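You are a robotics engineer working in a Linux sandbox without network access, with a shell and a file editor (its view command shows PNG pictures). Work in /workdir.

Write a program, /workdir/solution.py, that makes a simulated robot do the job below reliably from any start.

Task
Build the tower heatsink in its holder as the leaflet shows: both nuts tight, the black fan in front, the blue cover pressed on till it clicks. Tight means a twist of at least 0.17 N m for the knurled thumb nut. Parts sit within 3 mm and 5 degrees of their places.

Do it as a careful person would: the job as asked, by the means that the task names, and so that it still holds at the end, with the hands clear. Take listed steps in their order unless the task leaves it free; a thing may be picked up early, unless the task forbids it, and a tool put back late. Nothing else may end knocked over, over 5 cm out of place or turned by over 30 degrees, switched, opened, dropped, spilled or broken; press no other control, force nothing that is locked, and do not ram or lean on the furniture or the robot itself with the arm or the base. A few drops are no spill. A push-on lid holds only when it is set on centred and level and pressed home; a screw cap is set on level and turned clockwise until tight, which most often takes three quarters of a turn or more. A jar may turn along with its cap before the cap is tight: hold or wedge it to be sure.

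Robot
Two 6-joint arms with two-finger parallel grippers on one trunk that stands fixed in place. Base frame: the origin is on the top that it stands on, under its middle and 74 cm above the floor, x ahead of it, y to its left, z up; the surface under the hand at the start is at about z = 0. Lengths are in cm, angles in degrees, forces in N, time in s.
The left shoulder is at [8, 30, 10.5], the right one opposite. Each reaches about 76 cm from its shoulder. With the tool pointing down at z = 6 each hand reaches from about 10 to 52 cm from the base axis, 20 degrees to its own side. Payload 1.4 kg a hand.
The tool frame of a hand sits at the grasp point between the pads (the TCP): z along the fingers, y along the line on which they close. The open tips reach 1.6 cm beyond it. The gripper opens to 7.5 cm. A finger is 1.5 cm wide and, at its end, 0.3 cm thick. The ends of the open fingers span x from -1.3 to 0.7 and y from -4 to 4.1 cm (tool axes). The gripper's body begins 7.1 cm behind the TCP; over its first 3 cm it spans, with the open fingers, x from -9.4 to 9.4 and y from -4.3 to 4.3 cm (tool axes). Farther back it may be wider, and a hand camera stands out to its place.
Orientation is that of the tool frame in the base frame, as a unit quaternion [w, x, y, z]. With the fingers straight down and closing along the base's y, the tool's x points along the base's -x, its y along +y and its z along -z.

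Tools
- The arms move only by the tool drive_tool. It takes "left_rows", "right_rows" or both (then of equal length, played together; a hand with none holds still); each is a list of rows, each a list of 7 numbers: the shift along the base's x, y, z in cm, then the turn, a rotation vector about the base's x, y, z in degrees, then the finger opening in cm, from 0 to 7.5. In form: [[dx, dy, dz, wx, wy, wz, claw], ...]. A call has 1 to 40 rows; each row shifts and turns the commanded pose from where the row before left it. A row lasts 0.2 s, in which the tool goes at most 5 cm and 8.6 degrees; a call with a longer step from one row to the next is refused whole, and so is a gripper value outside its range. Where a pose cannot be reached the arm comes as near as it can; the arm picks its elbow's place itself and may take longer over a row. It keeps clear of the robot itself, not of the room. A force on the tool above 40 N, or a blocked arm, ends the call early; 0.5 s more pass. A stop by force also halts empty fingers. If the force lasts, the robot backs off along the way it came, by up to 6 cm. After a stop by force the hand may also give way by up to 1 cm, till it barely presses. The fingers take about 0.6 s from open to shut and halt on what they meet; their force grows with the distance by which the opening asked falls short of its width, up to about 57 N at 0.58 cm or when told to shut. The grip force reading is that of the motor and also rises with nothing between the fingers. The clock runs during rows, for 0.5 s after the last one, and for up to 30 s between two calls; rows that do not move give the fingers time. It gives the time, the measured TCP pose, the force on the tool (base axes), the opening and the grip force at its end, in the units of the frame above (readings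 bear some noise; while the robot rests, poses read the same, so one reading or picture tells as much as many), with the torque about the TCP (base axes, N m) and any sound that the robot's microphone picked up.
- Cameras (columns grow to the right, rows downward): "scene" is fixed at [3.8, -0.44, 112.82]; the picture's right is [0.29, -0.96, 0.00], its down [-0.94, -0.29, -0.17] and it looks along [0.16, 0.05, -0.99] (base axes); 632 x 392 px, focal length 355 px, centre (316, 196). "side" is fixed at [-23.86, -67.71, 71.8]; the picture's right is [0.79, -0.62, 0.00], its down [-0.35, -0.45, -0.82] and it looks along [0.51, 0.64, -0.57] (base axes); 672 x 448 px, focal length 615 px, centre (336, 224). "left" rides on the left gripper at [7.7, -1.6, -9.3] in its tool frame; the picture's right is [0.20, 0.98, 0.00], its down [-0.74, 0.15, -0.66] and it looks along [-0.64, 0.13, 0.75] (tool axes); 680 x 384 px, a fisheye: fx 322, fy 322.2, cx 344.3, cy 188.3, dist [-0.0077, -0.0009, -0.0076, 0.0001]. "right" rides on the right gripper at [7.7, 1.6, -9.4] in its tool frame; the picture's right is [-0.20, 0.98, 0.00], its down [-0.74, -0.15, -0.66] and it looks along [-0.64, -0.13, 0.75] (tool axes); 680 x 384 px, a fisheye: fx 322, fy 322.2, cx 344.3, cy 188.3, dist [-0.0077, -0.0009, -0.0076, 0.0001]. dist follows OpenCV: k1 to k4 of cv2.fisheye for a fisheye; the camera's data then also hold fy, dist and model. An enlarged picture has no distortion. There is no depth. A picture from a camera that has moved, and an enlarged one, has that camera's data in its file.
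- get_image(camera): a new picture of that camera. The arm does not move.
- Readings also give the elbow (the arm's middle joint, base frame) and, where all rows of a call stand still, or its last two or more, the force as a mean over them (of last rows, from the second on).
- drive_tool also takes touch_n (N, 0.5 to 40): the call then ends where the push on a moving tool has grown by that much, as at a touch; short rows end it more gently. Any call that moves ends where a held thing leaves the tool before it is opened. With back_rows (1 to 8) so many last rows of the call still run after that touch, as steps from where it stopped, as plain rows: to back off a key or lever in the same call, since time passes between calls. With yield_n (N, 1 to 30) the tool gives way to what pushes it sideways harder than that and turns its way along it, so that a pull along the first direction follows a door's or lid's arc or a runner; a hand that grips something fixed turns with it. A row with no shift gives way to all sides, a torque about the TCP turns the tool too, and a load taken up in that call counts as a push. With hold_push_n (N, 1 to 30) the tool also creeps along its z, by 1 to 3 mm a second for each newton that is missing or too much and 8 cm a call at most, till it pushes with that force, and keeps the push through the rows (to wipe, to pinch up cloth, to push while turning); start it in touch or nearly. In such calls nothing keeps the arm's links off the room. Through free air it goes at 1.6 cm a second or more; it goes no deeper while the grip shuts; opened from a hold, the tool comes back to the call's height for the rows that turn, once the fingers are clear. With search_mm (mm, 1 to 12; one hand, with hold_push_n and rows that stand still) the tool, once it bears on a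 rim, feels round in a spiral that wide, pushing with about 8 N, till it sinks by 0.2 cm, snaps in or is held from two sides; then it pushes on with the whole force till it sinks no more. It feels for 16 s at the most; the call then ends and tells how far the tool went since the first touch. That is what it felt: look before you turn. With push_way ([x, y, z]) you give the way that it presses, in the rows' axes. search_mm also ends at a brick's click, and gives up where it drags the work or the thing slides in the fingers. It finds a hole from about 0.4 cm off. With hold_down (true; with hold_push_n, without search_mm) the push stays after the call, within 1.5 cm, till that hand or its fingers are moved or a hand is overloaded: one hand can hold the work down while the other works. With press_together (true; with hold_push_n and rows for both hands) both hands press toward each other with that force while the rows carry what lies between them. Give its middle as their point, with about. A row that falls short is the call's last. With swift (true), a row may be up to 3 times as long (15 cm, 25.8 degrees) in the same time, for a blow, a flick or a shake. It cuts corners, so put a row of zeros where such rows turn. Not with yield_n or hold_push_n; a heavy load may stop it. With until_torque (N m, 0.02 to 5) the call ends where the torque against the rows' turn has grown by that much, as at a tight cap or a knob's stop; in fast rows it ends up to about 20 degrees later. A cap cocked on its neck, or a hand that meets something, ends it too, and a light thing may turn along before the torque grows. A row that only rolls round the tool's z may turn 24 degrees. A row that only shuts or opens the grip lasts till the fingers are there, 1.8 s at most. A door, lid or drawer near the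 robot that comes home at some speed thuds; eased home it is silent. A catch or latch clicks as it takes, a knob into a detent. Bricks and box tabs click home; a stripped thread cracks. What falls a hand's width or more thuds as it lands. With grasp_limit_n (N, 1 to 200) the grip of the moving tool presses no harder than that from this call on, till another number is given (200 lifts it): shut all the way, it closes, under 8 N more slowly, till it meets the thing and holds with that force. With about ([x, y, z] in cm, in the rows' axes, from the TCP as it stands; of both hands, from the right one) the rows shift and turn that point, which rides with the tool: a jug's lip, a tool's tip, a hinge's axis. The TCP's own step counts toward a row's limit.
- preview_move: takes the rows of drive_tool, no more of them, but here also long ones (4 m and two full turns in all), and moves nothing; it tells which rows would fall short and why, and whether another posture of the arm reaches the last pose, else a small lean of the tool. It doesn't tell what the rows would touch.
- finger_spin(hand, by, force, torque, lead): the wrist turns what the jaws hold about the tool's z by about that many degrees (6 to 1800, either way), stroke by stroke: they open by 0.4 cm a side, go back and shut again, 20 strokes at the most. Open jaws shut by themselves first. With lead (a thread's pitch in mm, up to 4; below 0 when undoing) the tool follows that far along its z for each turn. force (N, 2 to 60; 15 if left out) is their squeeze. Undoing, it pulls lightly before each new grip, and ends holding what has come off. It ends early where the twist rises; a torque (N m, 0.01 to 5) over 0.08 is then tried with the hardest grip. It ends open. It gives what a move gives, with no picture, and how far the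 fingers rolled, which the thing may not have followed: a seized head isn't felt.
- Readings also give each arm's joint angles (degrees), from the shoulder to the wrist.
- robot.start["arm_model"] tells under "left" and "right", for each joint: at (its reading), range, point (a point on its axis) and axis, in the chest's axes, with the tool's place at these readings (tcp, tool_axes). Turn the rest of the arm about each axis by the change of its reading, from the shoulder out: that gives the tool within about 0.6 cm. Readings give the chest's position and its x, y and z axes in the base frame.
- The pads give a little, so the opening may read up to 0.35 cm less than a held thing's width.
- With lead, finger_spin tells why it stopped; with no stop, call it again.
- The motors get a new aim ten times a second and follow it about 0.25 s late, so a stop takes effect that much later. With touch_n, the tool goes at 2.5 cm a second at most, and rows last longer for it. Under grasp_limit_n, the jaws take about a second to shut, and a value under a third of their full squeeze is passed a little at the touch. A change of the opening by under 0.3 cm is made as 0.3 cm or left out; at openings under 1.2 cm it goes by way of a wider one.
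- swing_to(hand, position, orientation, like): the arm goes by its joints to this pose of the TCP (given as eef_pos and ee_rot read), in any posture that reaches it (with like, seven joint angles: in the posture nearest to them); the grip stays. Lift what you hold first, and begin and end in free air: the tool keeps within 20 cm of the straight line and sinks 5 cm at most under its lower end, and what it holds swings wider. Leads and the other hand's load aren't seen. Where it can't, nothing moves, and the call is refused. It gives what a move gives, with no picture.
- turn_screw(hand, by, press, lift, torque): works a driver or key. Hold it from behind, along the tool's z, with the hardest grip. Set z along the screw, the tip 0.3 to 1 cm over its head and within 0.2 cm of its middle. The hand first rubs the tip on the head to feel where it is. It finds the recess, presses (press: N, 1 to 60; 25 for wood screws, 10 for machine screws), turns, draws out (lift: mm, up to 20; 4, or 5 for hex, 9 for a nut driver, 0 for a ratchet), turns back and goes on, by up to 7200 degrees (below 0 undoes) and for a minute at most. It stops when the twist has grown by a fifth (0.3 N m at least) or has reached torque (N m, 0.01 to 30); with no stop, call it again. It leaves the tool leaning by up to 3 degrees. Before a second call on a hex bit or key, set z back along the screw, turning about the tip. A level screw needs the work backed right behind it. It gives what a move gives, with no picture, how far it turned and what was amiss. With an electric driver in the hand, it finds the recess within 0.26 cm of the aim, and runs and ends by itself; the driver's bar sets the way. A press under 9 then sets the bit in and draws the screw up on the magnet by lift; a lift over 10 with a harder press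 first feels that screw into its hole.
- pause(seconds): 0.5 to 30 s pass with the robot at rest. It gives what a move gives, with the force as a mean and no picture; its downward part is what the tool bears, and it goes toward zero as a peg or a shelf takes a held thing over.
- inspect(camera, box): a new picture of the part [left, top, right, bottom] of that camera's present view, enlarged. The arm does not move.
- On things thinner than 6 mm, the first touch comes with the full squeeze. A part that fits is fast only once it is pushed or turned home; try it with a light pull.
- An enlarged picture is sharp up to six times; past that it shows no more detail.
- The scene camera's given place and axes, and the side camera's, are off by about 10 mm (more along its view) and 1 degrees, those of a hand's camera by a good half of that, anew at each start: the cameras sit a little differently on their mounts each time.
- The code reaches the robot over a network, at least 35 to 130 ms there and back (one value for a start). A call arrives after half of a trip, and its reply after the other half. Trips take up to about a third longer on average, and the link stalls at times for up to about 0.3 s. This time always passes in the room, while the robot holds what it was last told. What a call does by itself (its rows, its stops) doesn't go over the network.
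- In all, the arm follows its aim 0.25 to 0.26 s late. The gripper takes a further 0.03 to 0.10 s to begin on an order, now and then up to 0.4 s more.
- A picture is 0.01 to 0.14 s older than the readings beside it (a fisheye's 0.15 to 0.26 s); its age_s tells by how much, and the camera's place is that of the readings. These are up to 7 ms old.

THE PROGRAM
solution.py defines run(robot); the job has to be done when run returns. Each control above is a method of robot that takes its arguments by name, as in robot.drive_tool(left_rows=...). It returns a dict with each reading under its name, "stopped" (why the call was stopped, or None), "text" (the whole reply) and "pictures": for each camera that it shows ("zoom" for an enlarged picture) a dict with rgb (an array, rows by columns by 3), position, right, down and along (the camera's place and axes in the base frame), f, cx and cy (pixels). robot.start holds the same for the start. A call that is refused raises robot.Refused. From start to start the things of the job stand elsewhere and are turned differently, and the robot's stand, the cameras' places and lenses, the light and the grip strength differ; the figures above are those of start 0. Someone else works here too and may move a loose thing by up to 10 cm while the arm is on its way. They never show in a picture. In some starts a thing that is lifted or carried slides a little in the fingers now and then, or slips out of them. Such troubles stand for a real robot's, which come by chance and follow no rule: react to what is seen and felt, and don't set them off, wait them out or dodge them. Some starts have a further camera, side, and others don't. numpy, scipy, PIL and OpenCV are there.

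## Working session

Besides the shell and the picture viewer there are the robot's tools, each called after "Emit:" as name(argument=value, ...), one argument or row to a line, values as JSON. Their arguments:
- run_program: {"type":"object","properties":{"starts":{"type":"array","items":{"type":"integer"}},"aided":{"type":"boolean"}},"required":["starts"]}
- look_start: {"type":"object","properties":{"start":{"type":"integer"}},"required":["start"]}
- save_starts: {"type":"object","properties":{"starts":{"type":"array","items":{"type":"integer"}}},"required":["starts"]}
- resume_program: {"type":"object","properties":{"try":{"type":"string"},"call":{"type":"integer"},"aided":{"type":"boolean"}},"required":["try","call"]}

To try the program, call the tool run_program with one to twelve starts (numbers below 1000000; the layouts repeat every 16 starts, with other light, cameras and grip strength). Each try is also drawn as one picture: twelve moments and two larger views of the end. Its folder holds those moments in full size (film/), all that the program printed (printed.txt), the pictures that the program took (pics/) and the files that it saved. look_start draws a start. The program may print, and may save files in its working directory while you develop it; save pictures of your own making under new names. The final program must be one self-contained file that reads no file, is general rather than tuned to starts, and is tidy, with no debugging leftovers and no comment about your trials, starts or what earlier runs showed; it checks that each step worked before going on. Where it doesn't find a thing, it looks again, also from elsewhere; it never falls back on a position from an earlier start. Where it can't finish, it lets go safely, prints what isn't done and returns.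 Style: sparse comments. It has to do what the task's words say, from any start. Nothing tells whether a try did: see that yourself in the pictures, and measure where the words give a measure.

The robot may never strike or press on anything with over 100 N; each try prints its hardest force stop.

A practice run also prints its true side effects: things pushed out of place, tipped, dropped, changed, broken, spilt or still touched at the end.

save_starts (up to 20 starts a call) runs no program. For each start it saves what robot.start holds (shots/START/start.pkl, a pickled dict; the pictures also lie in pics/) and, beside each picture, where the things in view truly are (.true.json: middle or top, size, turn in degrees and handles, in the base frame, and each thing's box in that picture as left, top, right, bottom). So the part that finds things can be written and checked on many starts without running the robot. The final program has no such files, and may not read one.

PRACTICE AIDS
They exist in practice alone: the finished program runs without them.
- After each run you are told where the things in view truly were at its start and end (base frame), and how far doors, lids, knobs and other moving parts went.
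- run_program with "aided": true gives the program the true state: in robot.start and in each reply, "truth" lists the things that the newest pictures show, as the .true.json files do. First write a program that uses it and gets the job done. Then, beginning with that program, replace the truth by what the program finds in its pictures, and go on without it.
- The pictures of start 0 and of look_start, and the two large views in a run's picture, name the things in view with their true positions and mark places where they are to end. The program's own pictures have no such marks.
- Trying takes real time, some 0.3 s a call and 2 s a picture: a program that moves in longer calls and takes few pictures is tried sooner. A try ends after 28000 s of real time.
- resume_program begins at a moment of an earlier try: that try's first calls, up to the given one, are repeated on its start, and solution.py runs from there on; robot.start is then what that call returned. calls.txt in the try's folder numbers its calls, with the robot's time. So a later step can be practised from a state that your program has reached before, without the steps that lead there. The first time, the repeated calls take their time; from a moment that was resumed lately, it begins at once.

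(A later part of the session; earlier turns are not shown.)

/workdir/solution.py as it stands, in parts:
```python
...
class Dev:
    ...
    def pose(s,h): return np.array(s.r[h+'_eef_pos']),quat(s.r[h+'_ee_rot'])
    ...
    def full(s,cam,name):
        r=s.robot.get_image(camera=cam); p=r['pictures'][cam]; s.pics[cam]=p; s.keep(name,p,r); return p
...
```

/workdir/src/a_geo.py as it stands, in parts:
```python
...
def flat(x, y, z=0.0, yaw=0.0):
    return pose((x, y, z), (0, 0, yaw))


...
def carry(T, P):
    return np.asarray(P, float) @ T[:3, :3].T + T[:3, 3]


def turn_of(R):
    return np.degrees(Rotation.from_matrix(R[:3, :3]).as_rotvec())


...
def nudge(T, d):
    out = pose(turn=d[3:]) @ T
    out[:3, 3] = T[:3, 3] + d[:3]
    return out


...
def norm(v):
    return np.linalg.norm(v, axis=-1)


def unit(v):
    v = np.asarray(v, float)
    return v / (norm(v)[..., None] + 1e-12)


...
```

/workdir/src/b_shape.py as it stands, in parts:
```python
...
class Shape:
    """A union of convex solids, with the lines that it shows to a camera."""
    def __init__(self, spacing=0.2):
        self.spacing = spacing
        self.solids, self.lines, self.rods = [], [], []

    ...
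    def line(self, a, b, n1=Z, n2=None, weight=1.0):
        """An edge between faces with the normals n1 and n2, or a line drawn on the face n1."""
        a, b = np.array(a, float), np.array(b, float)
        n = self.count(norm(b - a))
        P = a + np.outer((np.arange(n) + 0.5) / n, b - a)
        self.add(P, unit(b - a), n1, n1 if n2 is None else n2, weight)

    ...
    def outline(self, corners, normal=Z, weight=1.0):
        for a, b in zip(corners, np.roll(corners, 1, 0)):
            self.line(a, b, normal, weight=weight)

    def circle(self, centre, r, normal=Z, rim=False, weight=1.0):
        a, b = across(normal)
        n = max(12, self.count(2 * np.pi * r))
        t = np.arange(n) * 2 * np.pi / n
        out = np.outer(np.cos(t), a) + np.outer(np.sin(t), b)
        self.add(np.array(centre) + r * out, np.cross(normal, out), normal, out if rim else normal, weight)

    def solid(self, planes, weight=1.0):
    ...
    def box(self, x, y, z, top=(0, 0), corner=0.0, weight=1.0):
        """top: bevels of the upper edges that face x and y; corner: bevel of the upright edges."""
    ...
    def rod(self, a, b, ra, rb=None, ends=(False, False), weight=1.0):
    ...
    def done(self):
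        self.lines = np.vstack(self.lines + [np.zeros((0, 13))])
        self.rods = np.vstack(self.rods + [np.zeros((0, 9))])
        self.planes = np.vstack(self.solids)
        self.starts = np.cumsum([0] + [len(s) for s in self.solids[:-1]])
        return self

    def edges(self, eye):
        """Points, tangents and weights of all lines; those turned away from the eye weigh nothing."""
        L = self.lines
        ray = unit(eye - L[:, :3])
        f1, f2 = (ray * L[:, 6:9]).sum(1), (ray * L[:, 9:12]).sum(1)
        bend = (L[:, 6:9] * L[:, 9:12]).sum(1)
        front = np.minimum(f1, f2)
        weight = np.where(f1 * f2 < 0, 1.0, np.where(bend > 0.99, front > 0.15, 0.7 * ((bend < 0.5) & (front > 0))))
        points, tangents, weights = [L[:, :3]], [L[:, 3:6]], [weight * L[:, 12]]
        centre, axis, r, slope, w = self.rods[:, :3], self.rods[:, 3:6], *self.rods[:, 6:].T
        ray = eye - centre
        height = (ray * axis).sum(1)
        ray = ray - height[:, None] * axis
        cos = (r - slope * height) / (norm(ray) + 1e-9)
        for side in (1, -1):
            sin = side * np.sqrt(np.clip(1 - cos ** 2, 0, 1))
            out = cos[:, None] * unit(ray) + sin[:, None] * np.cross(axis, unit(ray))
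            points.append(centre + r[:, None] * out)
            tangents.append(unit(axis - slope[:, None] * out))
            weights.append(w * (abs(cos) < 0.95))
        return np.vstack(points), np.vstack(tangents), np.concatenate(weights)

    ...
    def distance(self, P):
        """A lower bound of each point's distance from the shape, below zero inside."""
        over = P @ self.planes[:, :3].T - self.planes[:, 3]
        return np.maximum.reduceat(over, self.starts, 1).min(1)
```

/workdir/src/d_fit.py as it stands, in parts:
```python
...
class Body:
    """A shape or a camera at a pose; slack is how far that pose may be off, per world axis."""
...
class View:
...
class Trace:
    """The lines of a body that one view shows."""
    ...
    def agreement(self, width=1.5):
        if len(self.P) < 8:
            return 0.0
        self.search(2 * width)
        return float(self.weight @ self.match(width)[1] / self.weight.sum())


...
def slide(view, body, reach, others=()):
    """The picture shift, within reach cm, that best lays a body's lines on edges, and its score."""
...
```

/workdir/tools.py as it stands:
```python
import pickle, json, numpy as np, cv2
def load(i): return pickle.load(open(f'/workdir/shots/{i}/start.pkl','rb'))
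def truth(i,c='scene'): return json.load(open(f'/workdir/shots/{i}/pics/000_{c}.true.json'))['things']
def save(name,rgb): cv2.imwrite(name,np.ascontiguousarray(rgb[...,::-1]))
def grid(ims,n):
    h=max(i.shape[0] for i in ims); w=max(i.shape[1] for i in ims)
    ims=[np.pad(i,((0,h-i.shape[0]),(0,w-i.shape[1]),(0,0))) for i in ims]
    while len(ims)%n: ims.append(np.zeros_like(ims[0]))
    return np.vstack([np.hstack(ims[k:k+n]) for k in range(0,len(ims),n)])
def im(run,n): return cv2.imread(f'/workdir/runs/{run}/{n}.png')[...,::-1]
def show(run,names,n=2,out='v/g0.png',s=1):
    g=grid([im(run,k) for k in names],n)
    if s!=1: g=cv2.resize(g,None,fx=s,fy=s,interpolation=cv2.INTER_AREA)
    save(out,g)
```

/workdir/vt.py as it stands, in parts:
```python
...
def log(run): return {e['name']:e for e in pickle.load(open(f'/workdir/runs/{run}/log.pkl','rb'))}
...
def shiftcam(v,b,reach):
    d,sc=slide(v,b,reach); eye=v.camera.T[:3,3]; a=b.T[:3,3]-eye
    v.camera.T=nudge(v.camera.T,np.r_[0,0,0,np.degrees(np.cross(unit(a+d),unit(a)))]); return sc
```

```bash
cd /workdir; cat > src/c_parts.py <<'E'
# ---------------------------------------------------------------- the parts
# Each has its origin under its middle and the holder's axes when in place: x from front to back, z up.

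SIDES = (-1, 1)
PLATE, COMB_TOP, PITCH, STUD_X, LEG_Y = 0.7, 4.7, 1.5, 4.2, 2.9
PIPE_R, PIPE_H, RACK_PITCH = 0.395, 12.5, 4.0
PACK_H, NUT_H, NUT_R, STUD_H, FAN_X = 2.0, 1.25, 1.08, 3.1, 3.33
TIP = 1.4


def make_holder():
    s = Shape()
    s.box((-7.5, 7.5), (-7, 7), (0, PLATE), (0.12, 0.12))
    s.outline([(-7.2, -3, PLATE), (-6.1, -3, PLATE), (-6.1, 3, PLATE), (-7.2, 3, PLATE)], weight=1.5)
    bevel = (0.23, 0.23)
    for i in SIDES:
        for j in SIDES:
            s.circle((i * 6.8, j * 6.3, PLATE + 0.17), 0.335)
            for a, b in ((0.42, 1.08), (1.92, 2.575)):
                s.box((j * a, j * b), (i * 2.195, i * 3.34), (PLATE, COMB_TOP), bevel, weight=0.5)
        s.box((-2.575, 2.575), (i * 3.34, i * 4), (PLATE, COMB_TOP), bevel, weight=0.5)
        s.box((i * 5.23, i * 5.79), (-1.1, 1.1), (PLATE, 1.27), (0.21, 0.21), weight=0.5)
        s.box((-2, 2), (i * 1.835, i * 2.4), (PLATE, 1.1), (0.21, 0.21), weight=0.3)
    return s.done()


def make_rack():
    s = Shape()
    s.box((-6.6, 6.6), (-5.2, 5.2), (0, PLATE), (0.12, 0.12))
    for i in SIDES:
        for j in SIDES:
            s.circle((i * 5.9, j * 4.5, PLATE + 0.17), 0.335, weight=2)
            for x in (-RACK_PITCH, 0, RACK_PITCH):
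                s.box((x + j * 0.45, x + j * 1.05), (i * 2.2, i * 3.34), (PLATE, COMB_TOP), (0.23, 0.23), weight=0)
        s.box((-5.05, 5.05), (i * 3.34, i * 4), (PLATE, COMB_TOP), (0.23, 0.23), weight=0.2)
    return s.done()


def make_base():
    s = Shape(0.15)
    s.box((-2.6, 2.6), (-1.79, 1.79), (0, 0.5))
    for i in SIDES:
        s.box((i * 2.6, i * 5.18), (-1.19, 1.19), (0, 0.39))
        for a, b in ((0.425, 1.075), (1.925, 2.6)):
            s.box((i * a, i * b), (-1.79, 1.79), (0.5, 1.1), (0.17, 0.17), weight=0.5)
        s.rod((i * STUD_X, 0, 0.39), (i * STUD_X, 0, 1.37), 0.69, ends=(False, True))
        s.rod((i * STUD_X, 0, 1.37), (i * STUD_X, 0, STUD_H - 0.17), 0.245, weight=1.5)
        s.rod((i * STUD_X, 0, STUD_H - 0.17), (i * STUD_X, 0, STUD_H), 0.245, 0.15, ends=(False, True))
    return s.done()


def make_pipe():
    s = Shape()
    for i in SIDES:
        s.rod((0, i * LEG_Y, PIPE_R + 1), (0, i * LEG_Y, PIPE_H - 1), PIPE_R)
        s.rod((0, i * LEG_Y, PIPE_H - 1), (0, i * LEG_Y, PIPE_H), PIPE_R, 0.1)
        arc = [(0, i * (LEG_Y - 1 + np.sin(t)), PIPE_R + 1 - np.cos(t)) for t in np.linspace(0, np.pi / 2, 4)]
        for a, b in zip(arc, arc[1:]):
            s.rod(a, b, PIPE_R)
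    s.rod((0, 1 - LEG_Y, PIPE_R), (0, LEG_Y - 1, PIPE_R), PIPE_R, weight=2)
    return s.done()


def make_bar():
    s = Shape(0.15)
    s.box((-5.3, 5.3), (-1.4, 1.4), (0, 0.8), corner=0.4)
    s.box((-2.2, 2.2), (-1.32, 1.32), (0.8, 1.8), weight=0.4)
    for i in SIDES:
        s.circle((i * STUD_X, 0, 0.8), 0.29, weight=2)
    return s.done()


def make_nut():
    s = Shape(0.08)
    s.rod((0, 0, 0.25), (0, 0, NUT_H), NUT_R, ends=(True, True))
    s.rod((0, 0, 0), (0, 0, 0.25), 0.8, ends=(True, False))
    s.circle((0, 0, NUT_H), 0.28, weight=2)
    return s.done()


def make_pack():
    s = Shape(0.15)
    s.box((-2.6, 2.6), (-3.85, 3.85), (0, PACK_H), weight=0)
    end = [(2.6, 4.2), (2.14, 4.2), (2.14, 3.85), (1.66, 3.85), (1.66, 4.2)]
    end = [(-x, y) for x, y in end] + end[::-1]
    for i in SIDES:
        for x in ((-2.6, -2.14), (-1.66, 1.66), (2.14, 2.6)):
            s.box(x, (i * 3.85, i * 4.2), (0, PACK_H), weight=0)
        for x in (-PITCH, 0, PITCH):
            s.circle((x, i * LEG_Y, PACK_H), 0.412, weight=1.5)
        for j in SIDES:
            s.line((i * 2.6, j * 4.2, 0), (i * 2.6, j * 4.2, PACK_H), i * X, j * Y, 0.5)
    ring = np.array([(i * x, i * y) for i in SIDES for x, y in end])
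    for a, b in zip(ring, np.roll(ring, -1, 0)):
        out = unit([a[1] - b[1], b[0] - a[0], 0])
        s.line((*a, PACK_H), (*b, PACK_H), Z, out)
        if norm(a - b) > 1:
            s.line((*a, 0), (*b, 0), -Z, out, 0.4)
    return s.done()


def make_fan():
    s = Shape()
    bevels = [(0, i, j, 3.63 + 8 * (j > 0)) for i in SIDES for j in SIDES]
    s.solid([(-1, 0, 0, 1.85), (1, 0, 0, 0.66), (0, -1, 0, 4), (0, 1, 0, 4), (0, 0, -1, 0), (0, 0, 1, 8)] + bevels)
    for i in SIDES:
        s.box((-0.18, 1.82), (i * 4.26, i * 4.51), (0, 8.03))
        s.box((-0.18, 0.66), (i * 4, i * 4.26), (0, 8), weight=0)
        s.box((0.78, 1.82), (i * 3.74, i * 4.51), (8.03, 8.3))
        s.box((1.25, 1.61), (i * 3.93, i * 4.26), (0, 8.03), weight=0.5)
    s.circle((-1.85, 0, 4), 3.7, -X, weight=0.3)
    s.circle((0.66, 0, 4), 3.7, X, weight=0.3)
    return s.done()


def make_cover():
    s = Shape(0.15)
    s.box((-2.4, 2.4), (-3.6, 3.6), (0, 1.4), (0.08, 0.08))
    return s.done()


def make_block(x, y, z):
    s = Shape(1.0)
    s.box(x, y, z)
    return s.done()


# Sections of a finger in tool axes: z, x of the flat and of the curved side, y of the inner and outer face.
FINGER = np.array([(TIP, 0.62, -0.45, 0, 0.29), (1.1, 0.62, -0.76, 0, 0.36), (0.1, 0.63, -1.67, 0.01, 0.52),
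                   (-1.4, 0.65, -3.0, 0.09, 0.78), (-2.9, 0.67, -4.29, 0.17, 1.39), (-4.4, 0.69, -5.83, 0.3, 2.0),
                   (-5.1, 0.7, -7.2, 0.37, 2.27)])


def finger_sections(opening, side):
    return np.array([[(x, side * (opening / 2 + y), z) for x, y in ((xf, yi), (xf, yo), (xc, yo), (xc, yi))]
                     for z, xf, xc, yi, yo in FINGER])


def make_fingers(opening):
    s = Shape(0.15)
    for side in SIDES:
        sections = finger_sections(opening, side)
        for a, b in zip(sections, sections[1:]):
            normals = unit(np.cross(np.roll(a, -1, 0) - a, b - a))
            normals *= np.sign((normals * (a - (a + b).mean(0) / 2)).sum(1))[:, None]
            s.solid([(*Z, a[0, 2]), (*-Z, -b[0, 2]), *np.c_[normals, (normals * a).sum(1)]], 0)
            for j in range(4):
                s.line(a[j], b[j], normals[j], normals[j - 1])
                if a[0, 2] == TIP:
                    s.line(a[j], a[(j + 1) % 4], Z, normals[j])
        s.box((-9, 0.7), (side * (opening / 2 + 0.3), side * (opening / 2 + 2.7)), (-7, -5.1), weight=0)
    s.box((-9, 0.8), (-4.7, 4.7), (-9.2, -6.3), weight=0)
    s.creases = 0
    return s.done()


def hand_balls(opening, camera_y):
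    """Balls (x, y, z, r) in tool axes that stand for the hand."""
    balls = []
    for side in SIDES:
        sections = finger_sections(opening, side)
        foot = sections[-1] + [[0, 0, -1.6], [0, 0.4 * side, -1.6], [-1.9, 0.4 * side, -1.6], [-1.9, 0, -1.6]]
        sections = np.vstack([sections, foot[None]])
        sections = np.vstack([sections, (sections[1:] + sections[:-1]) / 2])
        for share in (0, 0.3, 0.65, 1):
            points = (share * sections[:, :2] + (1 - share) * sections[:, :1:-1]).reshape(-1, 3)
            balls.append(np.c_[points, np.zeros(len(points))])
    balls.append([(x, y, -8.0, 1.1) for x in (-0.3, -2.9, -5.5, -8) for y in np.linspace(-3.7, 3.7, 6)])
    balls.append([(-4.4, 0, z, 3.1) for z in (-11, -14, -17)] + [(-8.2, 0, -10.3, 1.8)])
    balls.append([(x, camera_y * (x + 4.4) / 13.6, -11.8, 0.7) for x in np.arange(-1, 8, 1.2)])
    balls.append([(9.2, camera_y * 1.15, -11.1, 2.0)])
    return np.vstack(balls)


SHAPES = dict(holder=make_holder(), rack=make_rack(), base=make_base(), pipe=make_pipe(), bar=make_bar(),
              nut=make_nut(), pack=make_pack(), fan=make_fan(), cover=make_cover())


E
python3 - <<'E'
s=open('/workdir/src/b_shape.py').read()
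s=s.replace("        self.spacing = spacing\n","        self.spacing, self.creases = spacing, 0.7\n")
s=s.replace("""        weight = np.where(f1 * f2 < 0, 1.0, np.where(bend > 0.99, front > 0.15, 0.7 * ((bend < 0.5) & (front > 0))))
""","""        crease = self.creases * ((bend < 0.5) & (front > 0))
        weight = np.where(f1 * f2 < 0, 1.0, np.where(bend > 0.99, front > 0.15, crease))
""")
s=s.replace("""        self.starts = np.cumsum([0] + [len(s) for s in self.solids[:-1]])
""","""        self.starts = np.cumsum([0] + [len(s) for s in self.solids[:-1]])
        self.skin = np.vstack([self.lines[:, [0, 1, 2]] @ np.eye(3, 4), self.rods[:, [0, 1, 2, 6]]])
        self.span = np.array([(self.skin[:, :3] - self.skin[:, 3:]).min(0), (self.skin[:, :3] + self.skin[:, 3:]).max(0)])
""")
open('/workdir/src/b_shape.py','w').write(s)
E
cat > src/e_chain.py <<'E'
# ---------------------------------------------------------------- kinematics

JOINTS = [0, 1, 3, 4, 5, 6]


def spin(axis, angles):
    K = np.cross(np.eye(3), axis)
    a = np.radians(angles)[:, None, None]
    return np.eye(3) + np.sin(a) * K + (1 - np.cos(a)) * K @ K


class Chain:
    """An arm's geometry; every method takes rows of six joint angles or a stack of poses."""

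    def __init__(self, start, side):
        model, chest = start["arm_model"][side], np.array(start["chest position"])
        self.at, self.range, points, axes = (np.array(model[k])[JOINTS] for k in ("at", "range", "point", "axis"))
        self.points, self.axes = points + chest, unit(axes)
        self.tool = pose(model["tcp"] + chest, turn_of(np.array(model["tool_axes"]).T))

    def forward(self, q):
        """The tool's poses, and each joint's point and axis."""
        q = np.atleast_2d(q)
        R, t = np.tile(np.eye(3), (len(q), 1, 1)), np.zeros((len(q), 3))
        points, axes = [], []
        for point, axis, angles in zip(self.points, self.axes, (q - self.at).T):
            points.append(R @ point + t)
            axes.append(R @ axis)
            R = R @ spin(axis, angles)
            t = points[-1] - R @ point
        T = np.tile(np.eye(4), (len(q), 1, 1))
        T[:, :3, :3], T[:, :3, 3] = R, t
        return T @ self.tool, np.stack(points, 1), np.stack(axes, 1)

    def guess(self, T):
        wrist = T @ inv(self.tool) @ np.r_[self.points[5], 1]
        start, out = self.points[5] - self.points[0], wrist[:, :3] - self.points[0]
        swing = np.degrees(np.arctan2(out[:, 1], out[:, 0]) - np.arctan2(start[1], start[0]))
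        q = np.tile([0, 35, 75, 60, 90, 0.0], (len(T), 1))
        q[:, 0] = self.at[0] + swing * self.axes[0, 2]
        now, _, axes = self.forward(q)
        a, b = now[:, :3, 1], T[:, :3, 1]
        q[:, 5] = np.degrees(np.arctan2((np.cross(a, b) * axes[:, 5]).sum(1), (a * b).sum(1)))
        return q

    def solve(self, T, seed=None):
        """Joint angles for the poses, and how far they stay inside their ranges (below 0: out of reach)."""
        T = np.asarray(T).reshape(-1, 4, 4)
        q = self.guess(T) if seed is None else np.broadcast_to(seed, (len(T), 6)).copy()
        for _ in range(30):
            now, points, axes = self.forward(q)
            turn = Rotation.from_matrix(T[:, :3, :3] @ now[:, :3, :3].transpose(0, 2, 1)).as_rotvec()
            miss = np.c_[T[:, :3, 3] - now[:, :3, 3], 20 * turn]
            if norm(miss).max() < 1e-3:
                break
            J = np.concatenate([np.cross(axes, now[:, None, :3, 3] - points), 20 * axes], 2)
            step = np.degrees(np.linalg.solve(J @ J.transpose(0, 2, 1) + 0.2 * np.eye(6), J @ miss[..., None])[..., 0])
            q = q + step * np.minimum(1, 20 / (abs(step).max(1, keepdims=True) + 1e-9))
        room = np.minimum(q - self.range[:, 0], self.range[:, 1] - q).min(1)
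        return q, np.where(norm(miss) < 0.02, room, -99)


E
cat > t1.py <<'E'
import pickle
def toolpose(r,h):
    q=r[h+'_ee_rot']; T=np.eye(4); T[:3,:3]=Rotation.from_quat([*q[1:],q[0]]).as_matrix(); T[:3,3]=r[h+'_eef_pos']; return T
def tool(p,yaw,pitch): return flat(*p,yaw)@pose(turn=(0,-pitch,0))@np.diag([-1.,1,-1,1])
def run(robot):
    S={'r':robot.start}; LOG=[]; rs=np.random.RandomState(1)
    C={h:Chain(robot.start,h) for h in ('left','right')}
    pipes=[t['centre'] for t in robot.start['truth'] if 'pipe' in t['name']]; Hc=np.array([pipes[0][0]-5.6,pipes[0][1]-29,0])
    obst=[Body(make_block((-6,6),(-4,4),(0,13.5)),flat(pipes[0][0]+4,pipes[0][1])),Body(make_block((0,30),(-60,60),(0,40)),flat(Hc[0]+21,0)),Body(make_block((-6,6),(-6,6),(0,90)),flat(0,0)),
          Body(make_block((-50,50),(-80,-8),(0,9)),flat(*Hc[:2])),Body(make_block((-50,50),(44,80),(0,9)),flat(*Hc[:2])),Body(make_block((-50,50),(-80,80),(0,4.8)),flat(*Hc[:2]))]
    def free(h,Q):
        T,_,_=C[h].forward(Q); B=hand_balls(7.5,1.6 if h=='right' else -1.6)[::2]
        P=(B[:,:3]@T[:,:3,:3].transpose(0,2,1)+T[:,None,:3,3]).reshape(-1,3); r=np.tile(B[:,3],len(T))
        return min((b.shape.distance(carry(inv(b.T),P))-r).min() for b in obst)
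    def q_now(h): return np.array(S['r'][h+'_joint angles'])[JOINTS]
    def go(h,q):
        q0=q_now(h); n=1
        while True:
            T=C[h].forward(np.linspace(q0,q,n+1))[0]; d=np.array([gap(b,a) for a,b in zip(T,T[1:])])
            if norm(d[:,:3]).max()<4 and norm(d[:,3:]).max()<8: break
            n+=1
        rows=np.c_[d,np.full(n,7.5)].tolist()+[[0]*6+[7.5]]*2
        for k in range(0,len(rows),40): S['r']=robot.drive_tool(**{h+'_rows':rows[k:k+40]})
    def shot(h,name):
        r=robot.get_image(camera=h); LOG.append(dict(name=name,h=h,pic=r['pictures'][h],read={k:v for k,v in S['r'].items() if k not in('pictures','text','truth')}))
    home={h:C[h].solve(tool((30,30*s,20),0,20))[0][0] for h,s in (('left',1),('right',-1))}
    for h in home:
        q=q_now(h); go(h,C[h].solve(tool((C[h].forward(q)[0][0,:3,3]+[-2,0,5]),0,15))[0][0]); go(h,home[h])
    for h in home:
        n=0
        for tries in range(20000):
            yaw=rs.uniform(-170,170); pitch=rs.uniform(-25,45); p=Hc+[rs.uniform(-22,15),rs.uniform(-25,30),rs.uniform(7,22)]
            if n%3==0: p=Hc+[rs.uniform(-5,5),rs.uniform(-5,5),rs.uniform(7,16)]
            T=tool(p,yaw,pitch); eye=carry(T,[7.7,0,-9.3]); d=T[:3,:3].T@unit(Hc-eye)
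            ang=np.degrees(np.arctan2(-d[0],d[2]))
            if not(15<ang<45 and abs(d[1])<.35 and norm(Hc-eye)<38): continue
            q,room=C[h].solve(T)
            if room[0]<3 or free(h,np.linspace(q_now(h),q[0],12)[1:])<2.5: continue
            go(h,q[0]); shot(h,f'{h}{n}')
            if n%3==0:
                for k,dq in enumerate(([2,0,0,0,2,2],[-2,0,0,0,-2,-2],[0,-1,-1,-2,0,0],[0,1,1,2,0,0])):
                    if n%6==0:
                        go(h,q[0]+dq); go(h,q[0]); shot(h,f'{h}{n}_{k}')
            n+=1
            if n==24: break
        q=q_now(h); T=C[h].forward(q)[0][0]
        for k in range(200):
            v=(q+home[h])/2+rs.randn(6)*(k>0)*20
            if (v>C[h].range[:,0]+3).all() and (v<C[h].range[:,1]-3).all() and free(h,np.vstack([np.linspace(q,v,10)[1:],np.linspace(v,home[h],10)]))>2: break
        go(h,v); go(h,home[h])
    pickle.dump(LOG,open('log.pkl','wb')); print(len(LOG),Hc)
E
cat src/[a-e]_*.py t1.py > solution.py; python3 -c "
from vt import *
print({k:(s.span.tolist(),len(s.skin)) for k,s in SHAPES.items()}, len(hand_balls(7.5,1.6)))"
```

```text
{'holder': ([[-7.5, -7.0, 0.0], [7.5, 7.0, 4.7]], 2948), 'rack': ([[-6.6, -5.2, 0.0], [6.6, 5.2, 4.7]], 1548), 'base': ([[-5.18, -1.79, -0.21833333333333327], [5.18, 1.79, 3.23125]], 1318), 'pipe': ([[-0.395, -3.295, 0.0], [0.395, 3.295, 12.5295]], 141), 'bar': ([[-5.3, -1.4, 0.0], [5.3, 1.4, 1.8]], 620), 'nut': ([[-1.08, -1.08, -0.7883333333333333], [1.08, 1.08, 2.2883333333333336]], 270), 'pack': ([[-2.6, -4.2, 0.0], [2.6, 4.2, 2.0]], 506), 'fan': ([[-1.85, -4.51, 0.0], [1.82, 4.51, 8.3]], 1456), 'cover': ([[-2.4, -3.6, 0.0], [2.4, 3.6, 1.4]], 512)} 277
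```

Emit:
run_program(
  starts=[2,5],
  aided=true,
)

```text
start 2: the program ran to its end; ended at 248 s after 200 calls; force stops 0; side effects: none; picture: runs/007_start2/film.png
truly, at the start (base frame, cm): copper base block middle [25.8, 27.1, 1.6], turned 16.0 degrees; looped heat pipe middle [35.6, 23.5, 7.0], turned -90.0 degrees; looped heat pipe middle [39.4, 23.5, 7.0], turned -90.0 degrees; looped heat pipe middle [43.4, 23.5, 7.0], turned -90.0 degrees; clamp bar middle [49.4, 33.8, 0.9], turned 85.0 degrees; fin pack middle [17.7, -40.2, 1.0], turned -158.0 degrees; fin pack middle [9.2, 0.9, 1.0], turned 80.0 degrees; fin pack middle [41.0, -26.6, 1.0], turned 94.0 degrees; fin pack middle [9.8, -15.2, 1.0], turned 89.0 degrees; slide-on fan middle [30.0, -25.1, 4.2], turned 26.0 degrees; slide-on fan middle [33.2, -35.7, 4.2], turned -74.0 degrees; knurled thumb nut middle [15.4, 9.2, 0.7], turned -71.0 degrees; knurled thumb nut middle [19.0, -0.8, 0.7], turned -61.0 degrees; top cover middle [38.4, 8.2, 0.7], turned -92.0 degrees; carton middle [43.0, 48.5, 4.5], turned 0.0 degrees; carton middle [43.0, -54.5, 4.5], turned 0.0 degrees
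truly, at the end (base frame, cm): copper base block middle [25.8, 27.1, 1.6], turned 16.0 degrees; looped heat pipe middle [35.6, 23.5, 7.0], turned -90.0 degrees; looped heat pipe middle [39.4, 23.5, 7.0], turned -90.0 degrees; looped heat pipe middle [43.4, 23.5, 7.0], turned -90.0 degrees; clamp bar middle [49.4, 33.8, 0.9], turned 85.0 degrees; fin pack middle [17.7, -40.2, 1.0], turned -158.0 degrees; fin pack middle [9.2, 0.9, 1.0], turned 80.0 degrees; fin pack middle [41.0, -26.6, 1.0], turned 94.0 degrees; fin pack middle [9.8, -15.2, 1.0], turned 89.0 degrees; slide-on fan middle [30.0, -25.1, 4.2], turned 26.0 degrees; slide-on fan middle [33.2, -35.7, 4.2], turned -74.0 degrees; knurled thumb nut middle [15.4, 9.2, 0.7], turned -71.0 degrees; knurled thumb nut middle [19.0, -0.8, 0.7], turned -61.0 degrees; top cover middle [38.4, 8.2, 0.7], turned -92.0 degrees; carton middle [43.0, 48.5, 4.5], turned 0.0 degrees; carton middle [43.0, -54.5, 4.5], turned 0.0 degrees
80 [30.  -5.5  0. ]

start 5: the program ran to its end; ended at 239 s after 200 calls; force stops 0; side effects: none; picture: runs/007_start5/film.png
truly, at the start (base frame, cm): copper base block middle [28.4, 21.2, 1.6], turned 15.0 degrees; looped heat pipe middle [40.6, 18.5, 7.0], turned -90.0 degrees; looped heat pipe middle [44.4, 18.5, 7.0], turned -90.0 degrees; looped heat pipe middle [48.4, 18.5, 7.0], turned -90.0 degrees; clamp bar middle [16.1, 10.1, 0.9], turned 136.0 degrees; fin pack middle [33.0, -32.5, 1.0], turned 0.0 degrees; fin pack middle [20.6, -37.5, 1.0], turned 14.0 degrees; fin pack middle [62.2, -35.4, 1.0], turned -54.0 degrees; fin pack middle [35.9, -42.5, 1.0], turned 137.0 degrees; slide-on fan middle [46.7, -15.3, 4.2], turned 67.0 degrees;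 slide-on fan middle [47.1, -36.1, 4.2], turned -93.0 degrees; knurled thumb nut middle [24.4, 3.7, 0.7], turned -83.0 degrees; knurled thumb nut middle [29.3, 5.9, 0.7], turned -110.0 degrees; top cover middle [40.1, 5.9, 0.7], turned 33.0 degrees; carton middle [48.0, 43.5, 4.5], turned 0.0 degrees; carton middle [48.0, -59.5, 4.5], turned 0.0 degrees
truly, at the end (base frame, cm): copper base block middle [28.4, 21.2, 1.6], turned 15.0 degrees; looped heat pipe middle [40.6, 18.5, 7.0], turned -90.0 degrees; looped heat pipe middle [44.4, 18.5, 7.0], turned -90.0 degrees; looped heat pipe middle [48.4, 18.5, 7.0], turned -90.0 degrees; clamp bar middle [16.1, 10.1, 0.9], turned 136.0 degrees; fin pack middle [33.0, -32.5, 1.0], turned 0.0 degrees; fin pack middle [20.6, -37.5, 1.0], turned 14.0 degrees; fin pack middle [62.2, -35.4, 1.0], turned -54.0 degrees; fin pack middle [35.9, -42.5, 1.0], turned 137.0 degrees; slide-on fan middle [46.7, -15.3, 4.2], turned 67.0 degrees; slide-on fan middle [47.1, -36.1, 4.2], turned -93.0 degrees; knurled thumb nut middle [24.4, 3.7, 0.7], turned -83.0 degrees; knurled thumb nut middle [29.3, 5.9, 0.7], turned -110.0 degrees; top cover middle [40.1, 5.9, 0.7], turned 33.0 degrees; carton middle [48.0, 43.5, 4.5], turned 0.0 degrees; carton middle [48.0, -59.5, 4.5], turned 0.0 degrees
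80 [ 35.  -10.5   0. ]
```

```bash
ls /workdir/runs
```

```text
002_start2
003_start2
004_start2
005_start2
006_start5
007_start2
007_start5
```

```bash
cd /workdir; cat > k1.py <<'E'
from vt import *
def toolpose(r,h):
    q=r[h+'_ee_rot']; T=np.eye(4); T[:3,:3]=Rotation.from_quat([*q[1:],q[0]]).as_matrix(); T[:3,3]=r[h+'_eef_pos']; return T
F=make_fingers(7.5); OUT={}
for st,Hc in ((2,(30,-5.5)),(5,(35,-10.5))):
    L=pickle.load(open(f'runs/007_start{st}/log.pkl','rb')); S=load(st); rs=np.random.RandomState(0)
    for h in ('left','right'):
        C=Chain(S,h); E=[e for e in L if e['h']==h]
        M=inv(toolpose(S,h))@View(S['pictures'][h]).told
        cam=Body(None,M,(.3,.3,.3,.35,.35,.35)); vs=[View(e['pic'],cam) for e in E[:12:2]]; fb=Body(F,np.eye(4)); best=(0,0)
        for k in range(8):
            cam.T=nudge(M,rs.randn(6)*cam.slack*(k>0)); cam.T=nudge(cam.T,np.r_[-slide(vs[k%6],fb,1.)[0],0,0,0]); fit(vs,[fb],.3); a=np.mean([Trace(v,fb).agreement() for v in vs])
            if a>best[0]: best=a,cam.T
        Mt=best[1]; print(st,h,'mount',round(best[0],2),gap(Mt,M)); D=[]
        for e in E:
            v=View(e['pic']); v.screens=[(F,inv(Mt))]; b=Body(SHAPES['holder'],flat(*Hc)); v.camera.slack=np.array([2,2,2,6,6,6.]); best=(0,0)
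            for k in range(10):
                v.camera.T=pose((*Hc,0),rs.randn(3)*2*(k>0))@flat(-Hc[0],-Hc[1])@v.told
                shiftcam(v,b,3.5); v.camera.prior=v.camera.T.copy(); fit([v],[b],.7); fit([v],[b],.2); a=Trace(v,b).agreement()
                if a>best[0]: best=a,v.camera.T
                if a>.62: break
            q=np.array(e['read'][h+'_joint angles'])[JOINTS]; Tr=v.told@inv(M)
            D.append(dict(name=e['name'],a=best[0],q=q,Tr=Tr,Tt=best[1]@inv(Mt),F=e['read'][h+'_wrist_force']))
        print(np.array([d['a'] for d in D])); print('fk resid',np.abs([gap(C.forward(d['q'])[0][0],d['Tr']) for d in D]).max(0))
        OUT[st,h]=D
pickle.dump(OUT,open('v/k1.pkl','wb'))
E
python3 k1.py; cat > k2.py <<'E'
from vt import *
OUT=pickle.load(open('v/k1.pkl','rb'))
for (st,h),D in OUT.items():
    if st!=2 or h!='right': continue
    C=Chain(load(st),h)
    for d in D:
        qr=C.solve(d['Tr'],d['q'])[0][0]; qt=C.solve(d['Tt'],d['q'])[0][0]
        print('%-10s'%d['name'],'%.2f'%d['a'],np.round(qr).astype(int),qt-qr)
E
python3 k2.py
```

```text
2 left mount 0.86 [-0.23  0.51  0.15  0.26  0.36 -0.16]
[0.67 0.67 0.38 0.63 0.67 0.6  0.61 0.64 0.68 0.35 0.71 0.43 0.44 0.44 0.73 0.36 0.59 0.4  0.69 0.6  0.37 0.39 0.36 0.36 0.39 0.61 0.66 0.63 0.4  0.6  0.43 0.69 0.42 0.41 0.43 0.68 0.72 0.68 0.59
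 0.41]
fk resid [0.19 0.16 0.13 0.27 0.18 0.13]
2 right mount 0.79 [ 0.48  0.3   0.07 -0.17 -0.37  0.14]
[0.62 0.65 0.65 0.65 0.62 0.64 0.63 0.64 0.57 0.6  0.68 0.68 0.68 0.68 0.68 0.5  0.58 0.64 0.58 0.7  0.6  0.59 0.58 0.59 0.59 0.65 0.64 0.64 0.65 0.65 0.58 0.55 0.57 0.58 0.58 0.66 0.61 0.64 0.57
 0.65]
fk resid [0.06 0.06 0.05 0.18 0.18 0.13]
5 left mount 0.83 [-0.19  0.24  0.28  0.55 -0.4  -0.5 ]
[0.71 0.72 0.72 0.7  0.7  0.58 0.69 0.72 0.55 0.59 0.66 0.67 0.66 0.66 0.66 0.63 0.67 0.69 0.59 0.59 0.69 0.68 0.7  0.7  0.69 0.6  0.6  0.6  0.59 0.58 0.61 0.6  0.6  0.61 0.59 0.63 0.59 0.69 0.65
 0.61]
fk resid [0.06 0.16 0.07 0.13 0.12 0.09]
5 right mount 0.79 [ 0.54  0.22 -0.42 -0.43  0.31 -0.12]
[0.65 0.65 0.65 0.65 0.66 0.63 0.42 0.58 0.63 0.58 0.58 0.56 0.58 0.56 0.57 0.56 0.5  0.6  0.6  0.6  0.39 0.4  0.38 0.41 0.38 0.6  0.6  0.61 0.61 0.61 0.57 0.59 0.58 0.59 0.56 0.54 0.62 0.6  0.51
 0.62]
fk resid [0.05 0.07 0.05 0.18 0.16 0.09]
right0     0.62 [49  8 93 67 89 -6] [ 1.75 -2.4   3.67  0.23 -1.21  3.06]
right0_0   0.65 [48  9 92 67 89 -6] [ 1.69 -2.71  4.14 -0.15 -1.25  2.88]
right0_1   0.65 [48  9 93 67 88 -7] [ 1.5  -2.47  3.88  0.01 -1.28  3.01]
right0_2   0.65 [48  9 93 66 89 -6] [ 1.54 -2.71  4.09 -0.2  -1.26  2.92]
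right0_3   0.62 [48  9 93 67 89 -7] [ 1.64 -2.21  3.6   0.23 -1.2   3.18]
right1     0.64 [  7 -19 111  69  71 -44] [-0.76 -3.97  3.06  1.54 -2.31  0.77]
right2     0.63 [ 63  22  85  75 109 -84] [ 1.63 -1.68  3.88 -0.06 -2.45  3.14]
right3     0.64 [ 51  12  99  68  87 -67] [ 1.56 -2.54  4.37 -0.78 -1.98  2.94]
right4     0.57 [ 58   5  98  68  88 -16] [ 1.94 -1.51  2.43  1.   -1.53  3.41]
right5     0.60 [ 53  11  94  76  91 -41] [ 1.82 -2.46  4.17 -0.71 -2.08  3.45]
right6     0.68 [ 49  17  91  70  86 -64] [ 1.39 -2.71  4.67 -0.96 -1.88  2.76]
right6_0   0.68 [ 49  18  90  70  86 -64] [ 1.37 -2.76  4.8  -1.09 -1.88  2.77]
right6_1   0.68 [ 49  17  90  70  84 -65] [ 1.14 -2.73  4.87 -1.14 -2.03  2.7 ]
right6_2   0.68 [ 50  17  91  69  85 -64] [ 1.15 -2.73  4.7  -1.   -1.89  2.68]
right6_3   0.68 [ 49  18  90  70  85 -64] [ 1.44 -2.64  4.79 -1.11 -1.88  2.82]
right7     0.50 [ 44 -19 110  75  93  12] [ 3.38 -1.07 -0.22  4.04 -0.71  4.95]
right8     0.58 [ 22 -34 122  58  86  -6] [ 1.08 -4.28  2.95  1.69 -1.21  2.04]
right9     0.64 [ 65  17  91  77 107 -72] [ 1.98 -1.4   3.39  0.02 -2.5   3.54]
right10    0.58 [ 47 -25 116  69  91   2] [ 3.33 -2.97  2.8   1.09 -0.5   4.28]
right11    0.70 [ 28   7  90  71  78 -46] [ 0.54 -3.99  5.18 -0.77 -1.79  2.06]
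right12    0.60 [33  3 96 80 86 85] [ 0.71 -3.22  4.12  0.13 -1.73  2.25]
right12_0  0.59 [33  4 95 82 86 87] [ 1.07 -3.29  4.35 -0.11 -1.68  2.45]
right12_1  0.58 [33  4 96 81 85 85] [ 0.67 -3.15  4.09  0.24 -1.84  2.16]
right12_2  0.59 [33  3 95 80 86 87] [ 0.89 -3.23  4.09  0.22 -1.64  2.32]
right12_3  0.59 [33  4 95 81 86 86] [ 1.08 -3.19  4.1   0.24 -1.63  2.58]
right13    0.65 [ 42 -34 128  56  99  16] [ 3.34 -3.26  2.32  2.33  0.09  4.04]
right14    0.64 [ 29 -12 112  79  81 -84] [ 1.41 -3.75  3.43  0.74 -2.13  2.94]
right15    0.64 [38 12 85 83 81 81] [ 0.76 -3.28  4.77 -0.56 -1.75  2.39]
right16    0.65 [ 55   6  93  81  92 -94] [ 1.93 -2.13  3.33  0.4  -2.19  3.52]
right17    0.65 [ 19  10  82  85  84 -67] [ 0.29 -3.79  4.89 -0.43 -2.13  1.55]
right18    0.58 [51  4 97 63 95 19] [ 1.96 -2.36  3.64  0.34 -1.08  3.03]
right18_0  0.55 [51  2 98 63 96 20] [ 2.01 -2.42  3.57  0.48 -1.09  2.76]
right18_1  0.57 [51  3 98 63 95 19] [ 1.84 -2.32  3.49  0.48 -0.95  3.12]
right18_2  0.58 [51  2 98 63 96 20] [ 2.03 -2.18  3.09  0.94 -0.98  3.08]
right18_3  0.58 [51  3 98 64 96 19] [ 2.09 -2.23  3.46  0.55 -0.88  3.26]
right19    0.66 [ 29  -4  95  77  80 -40] [ 1.17 -3.89  4.44 -0.2  -1.59  2.66]
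right20    0.61 [ 17 -13 100  80  85 -20] [ 0.75 -3.9   3.54  0.81 -1.66  2.19]
right21    0.64 [42 21 84 76 87 65] [ 0.88 -3.19  5.37 -1.12 -1.77  2.36]
right22    0.57 [ 45   7 100  77  81  71] [ 1.44 -2.7   3.97 -0.4  -1.61  3.18]
right23    0.65 [ 10  11  79  84  75 -70] [-0.6  -4.46  5.72 -0.8  -2.38  1.16]
```

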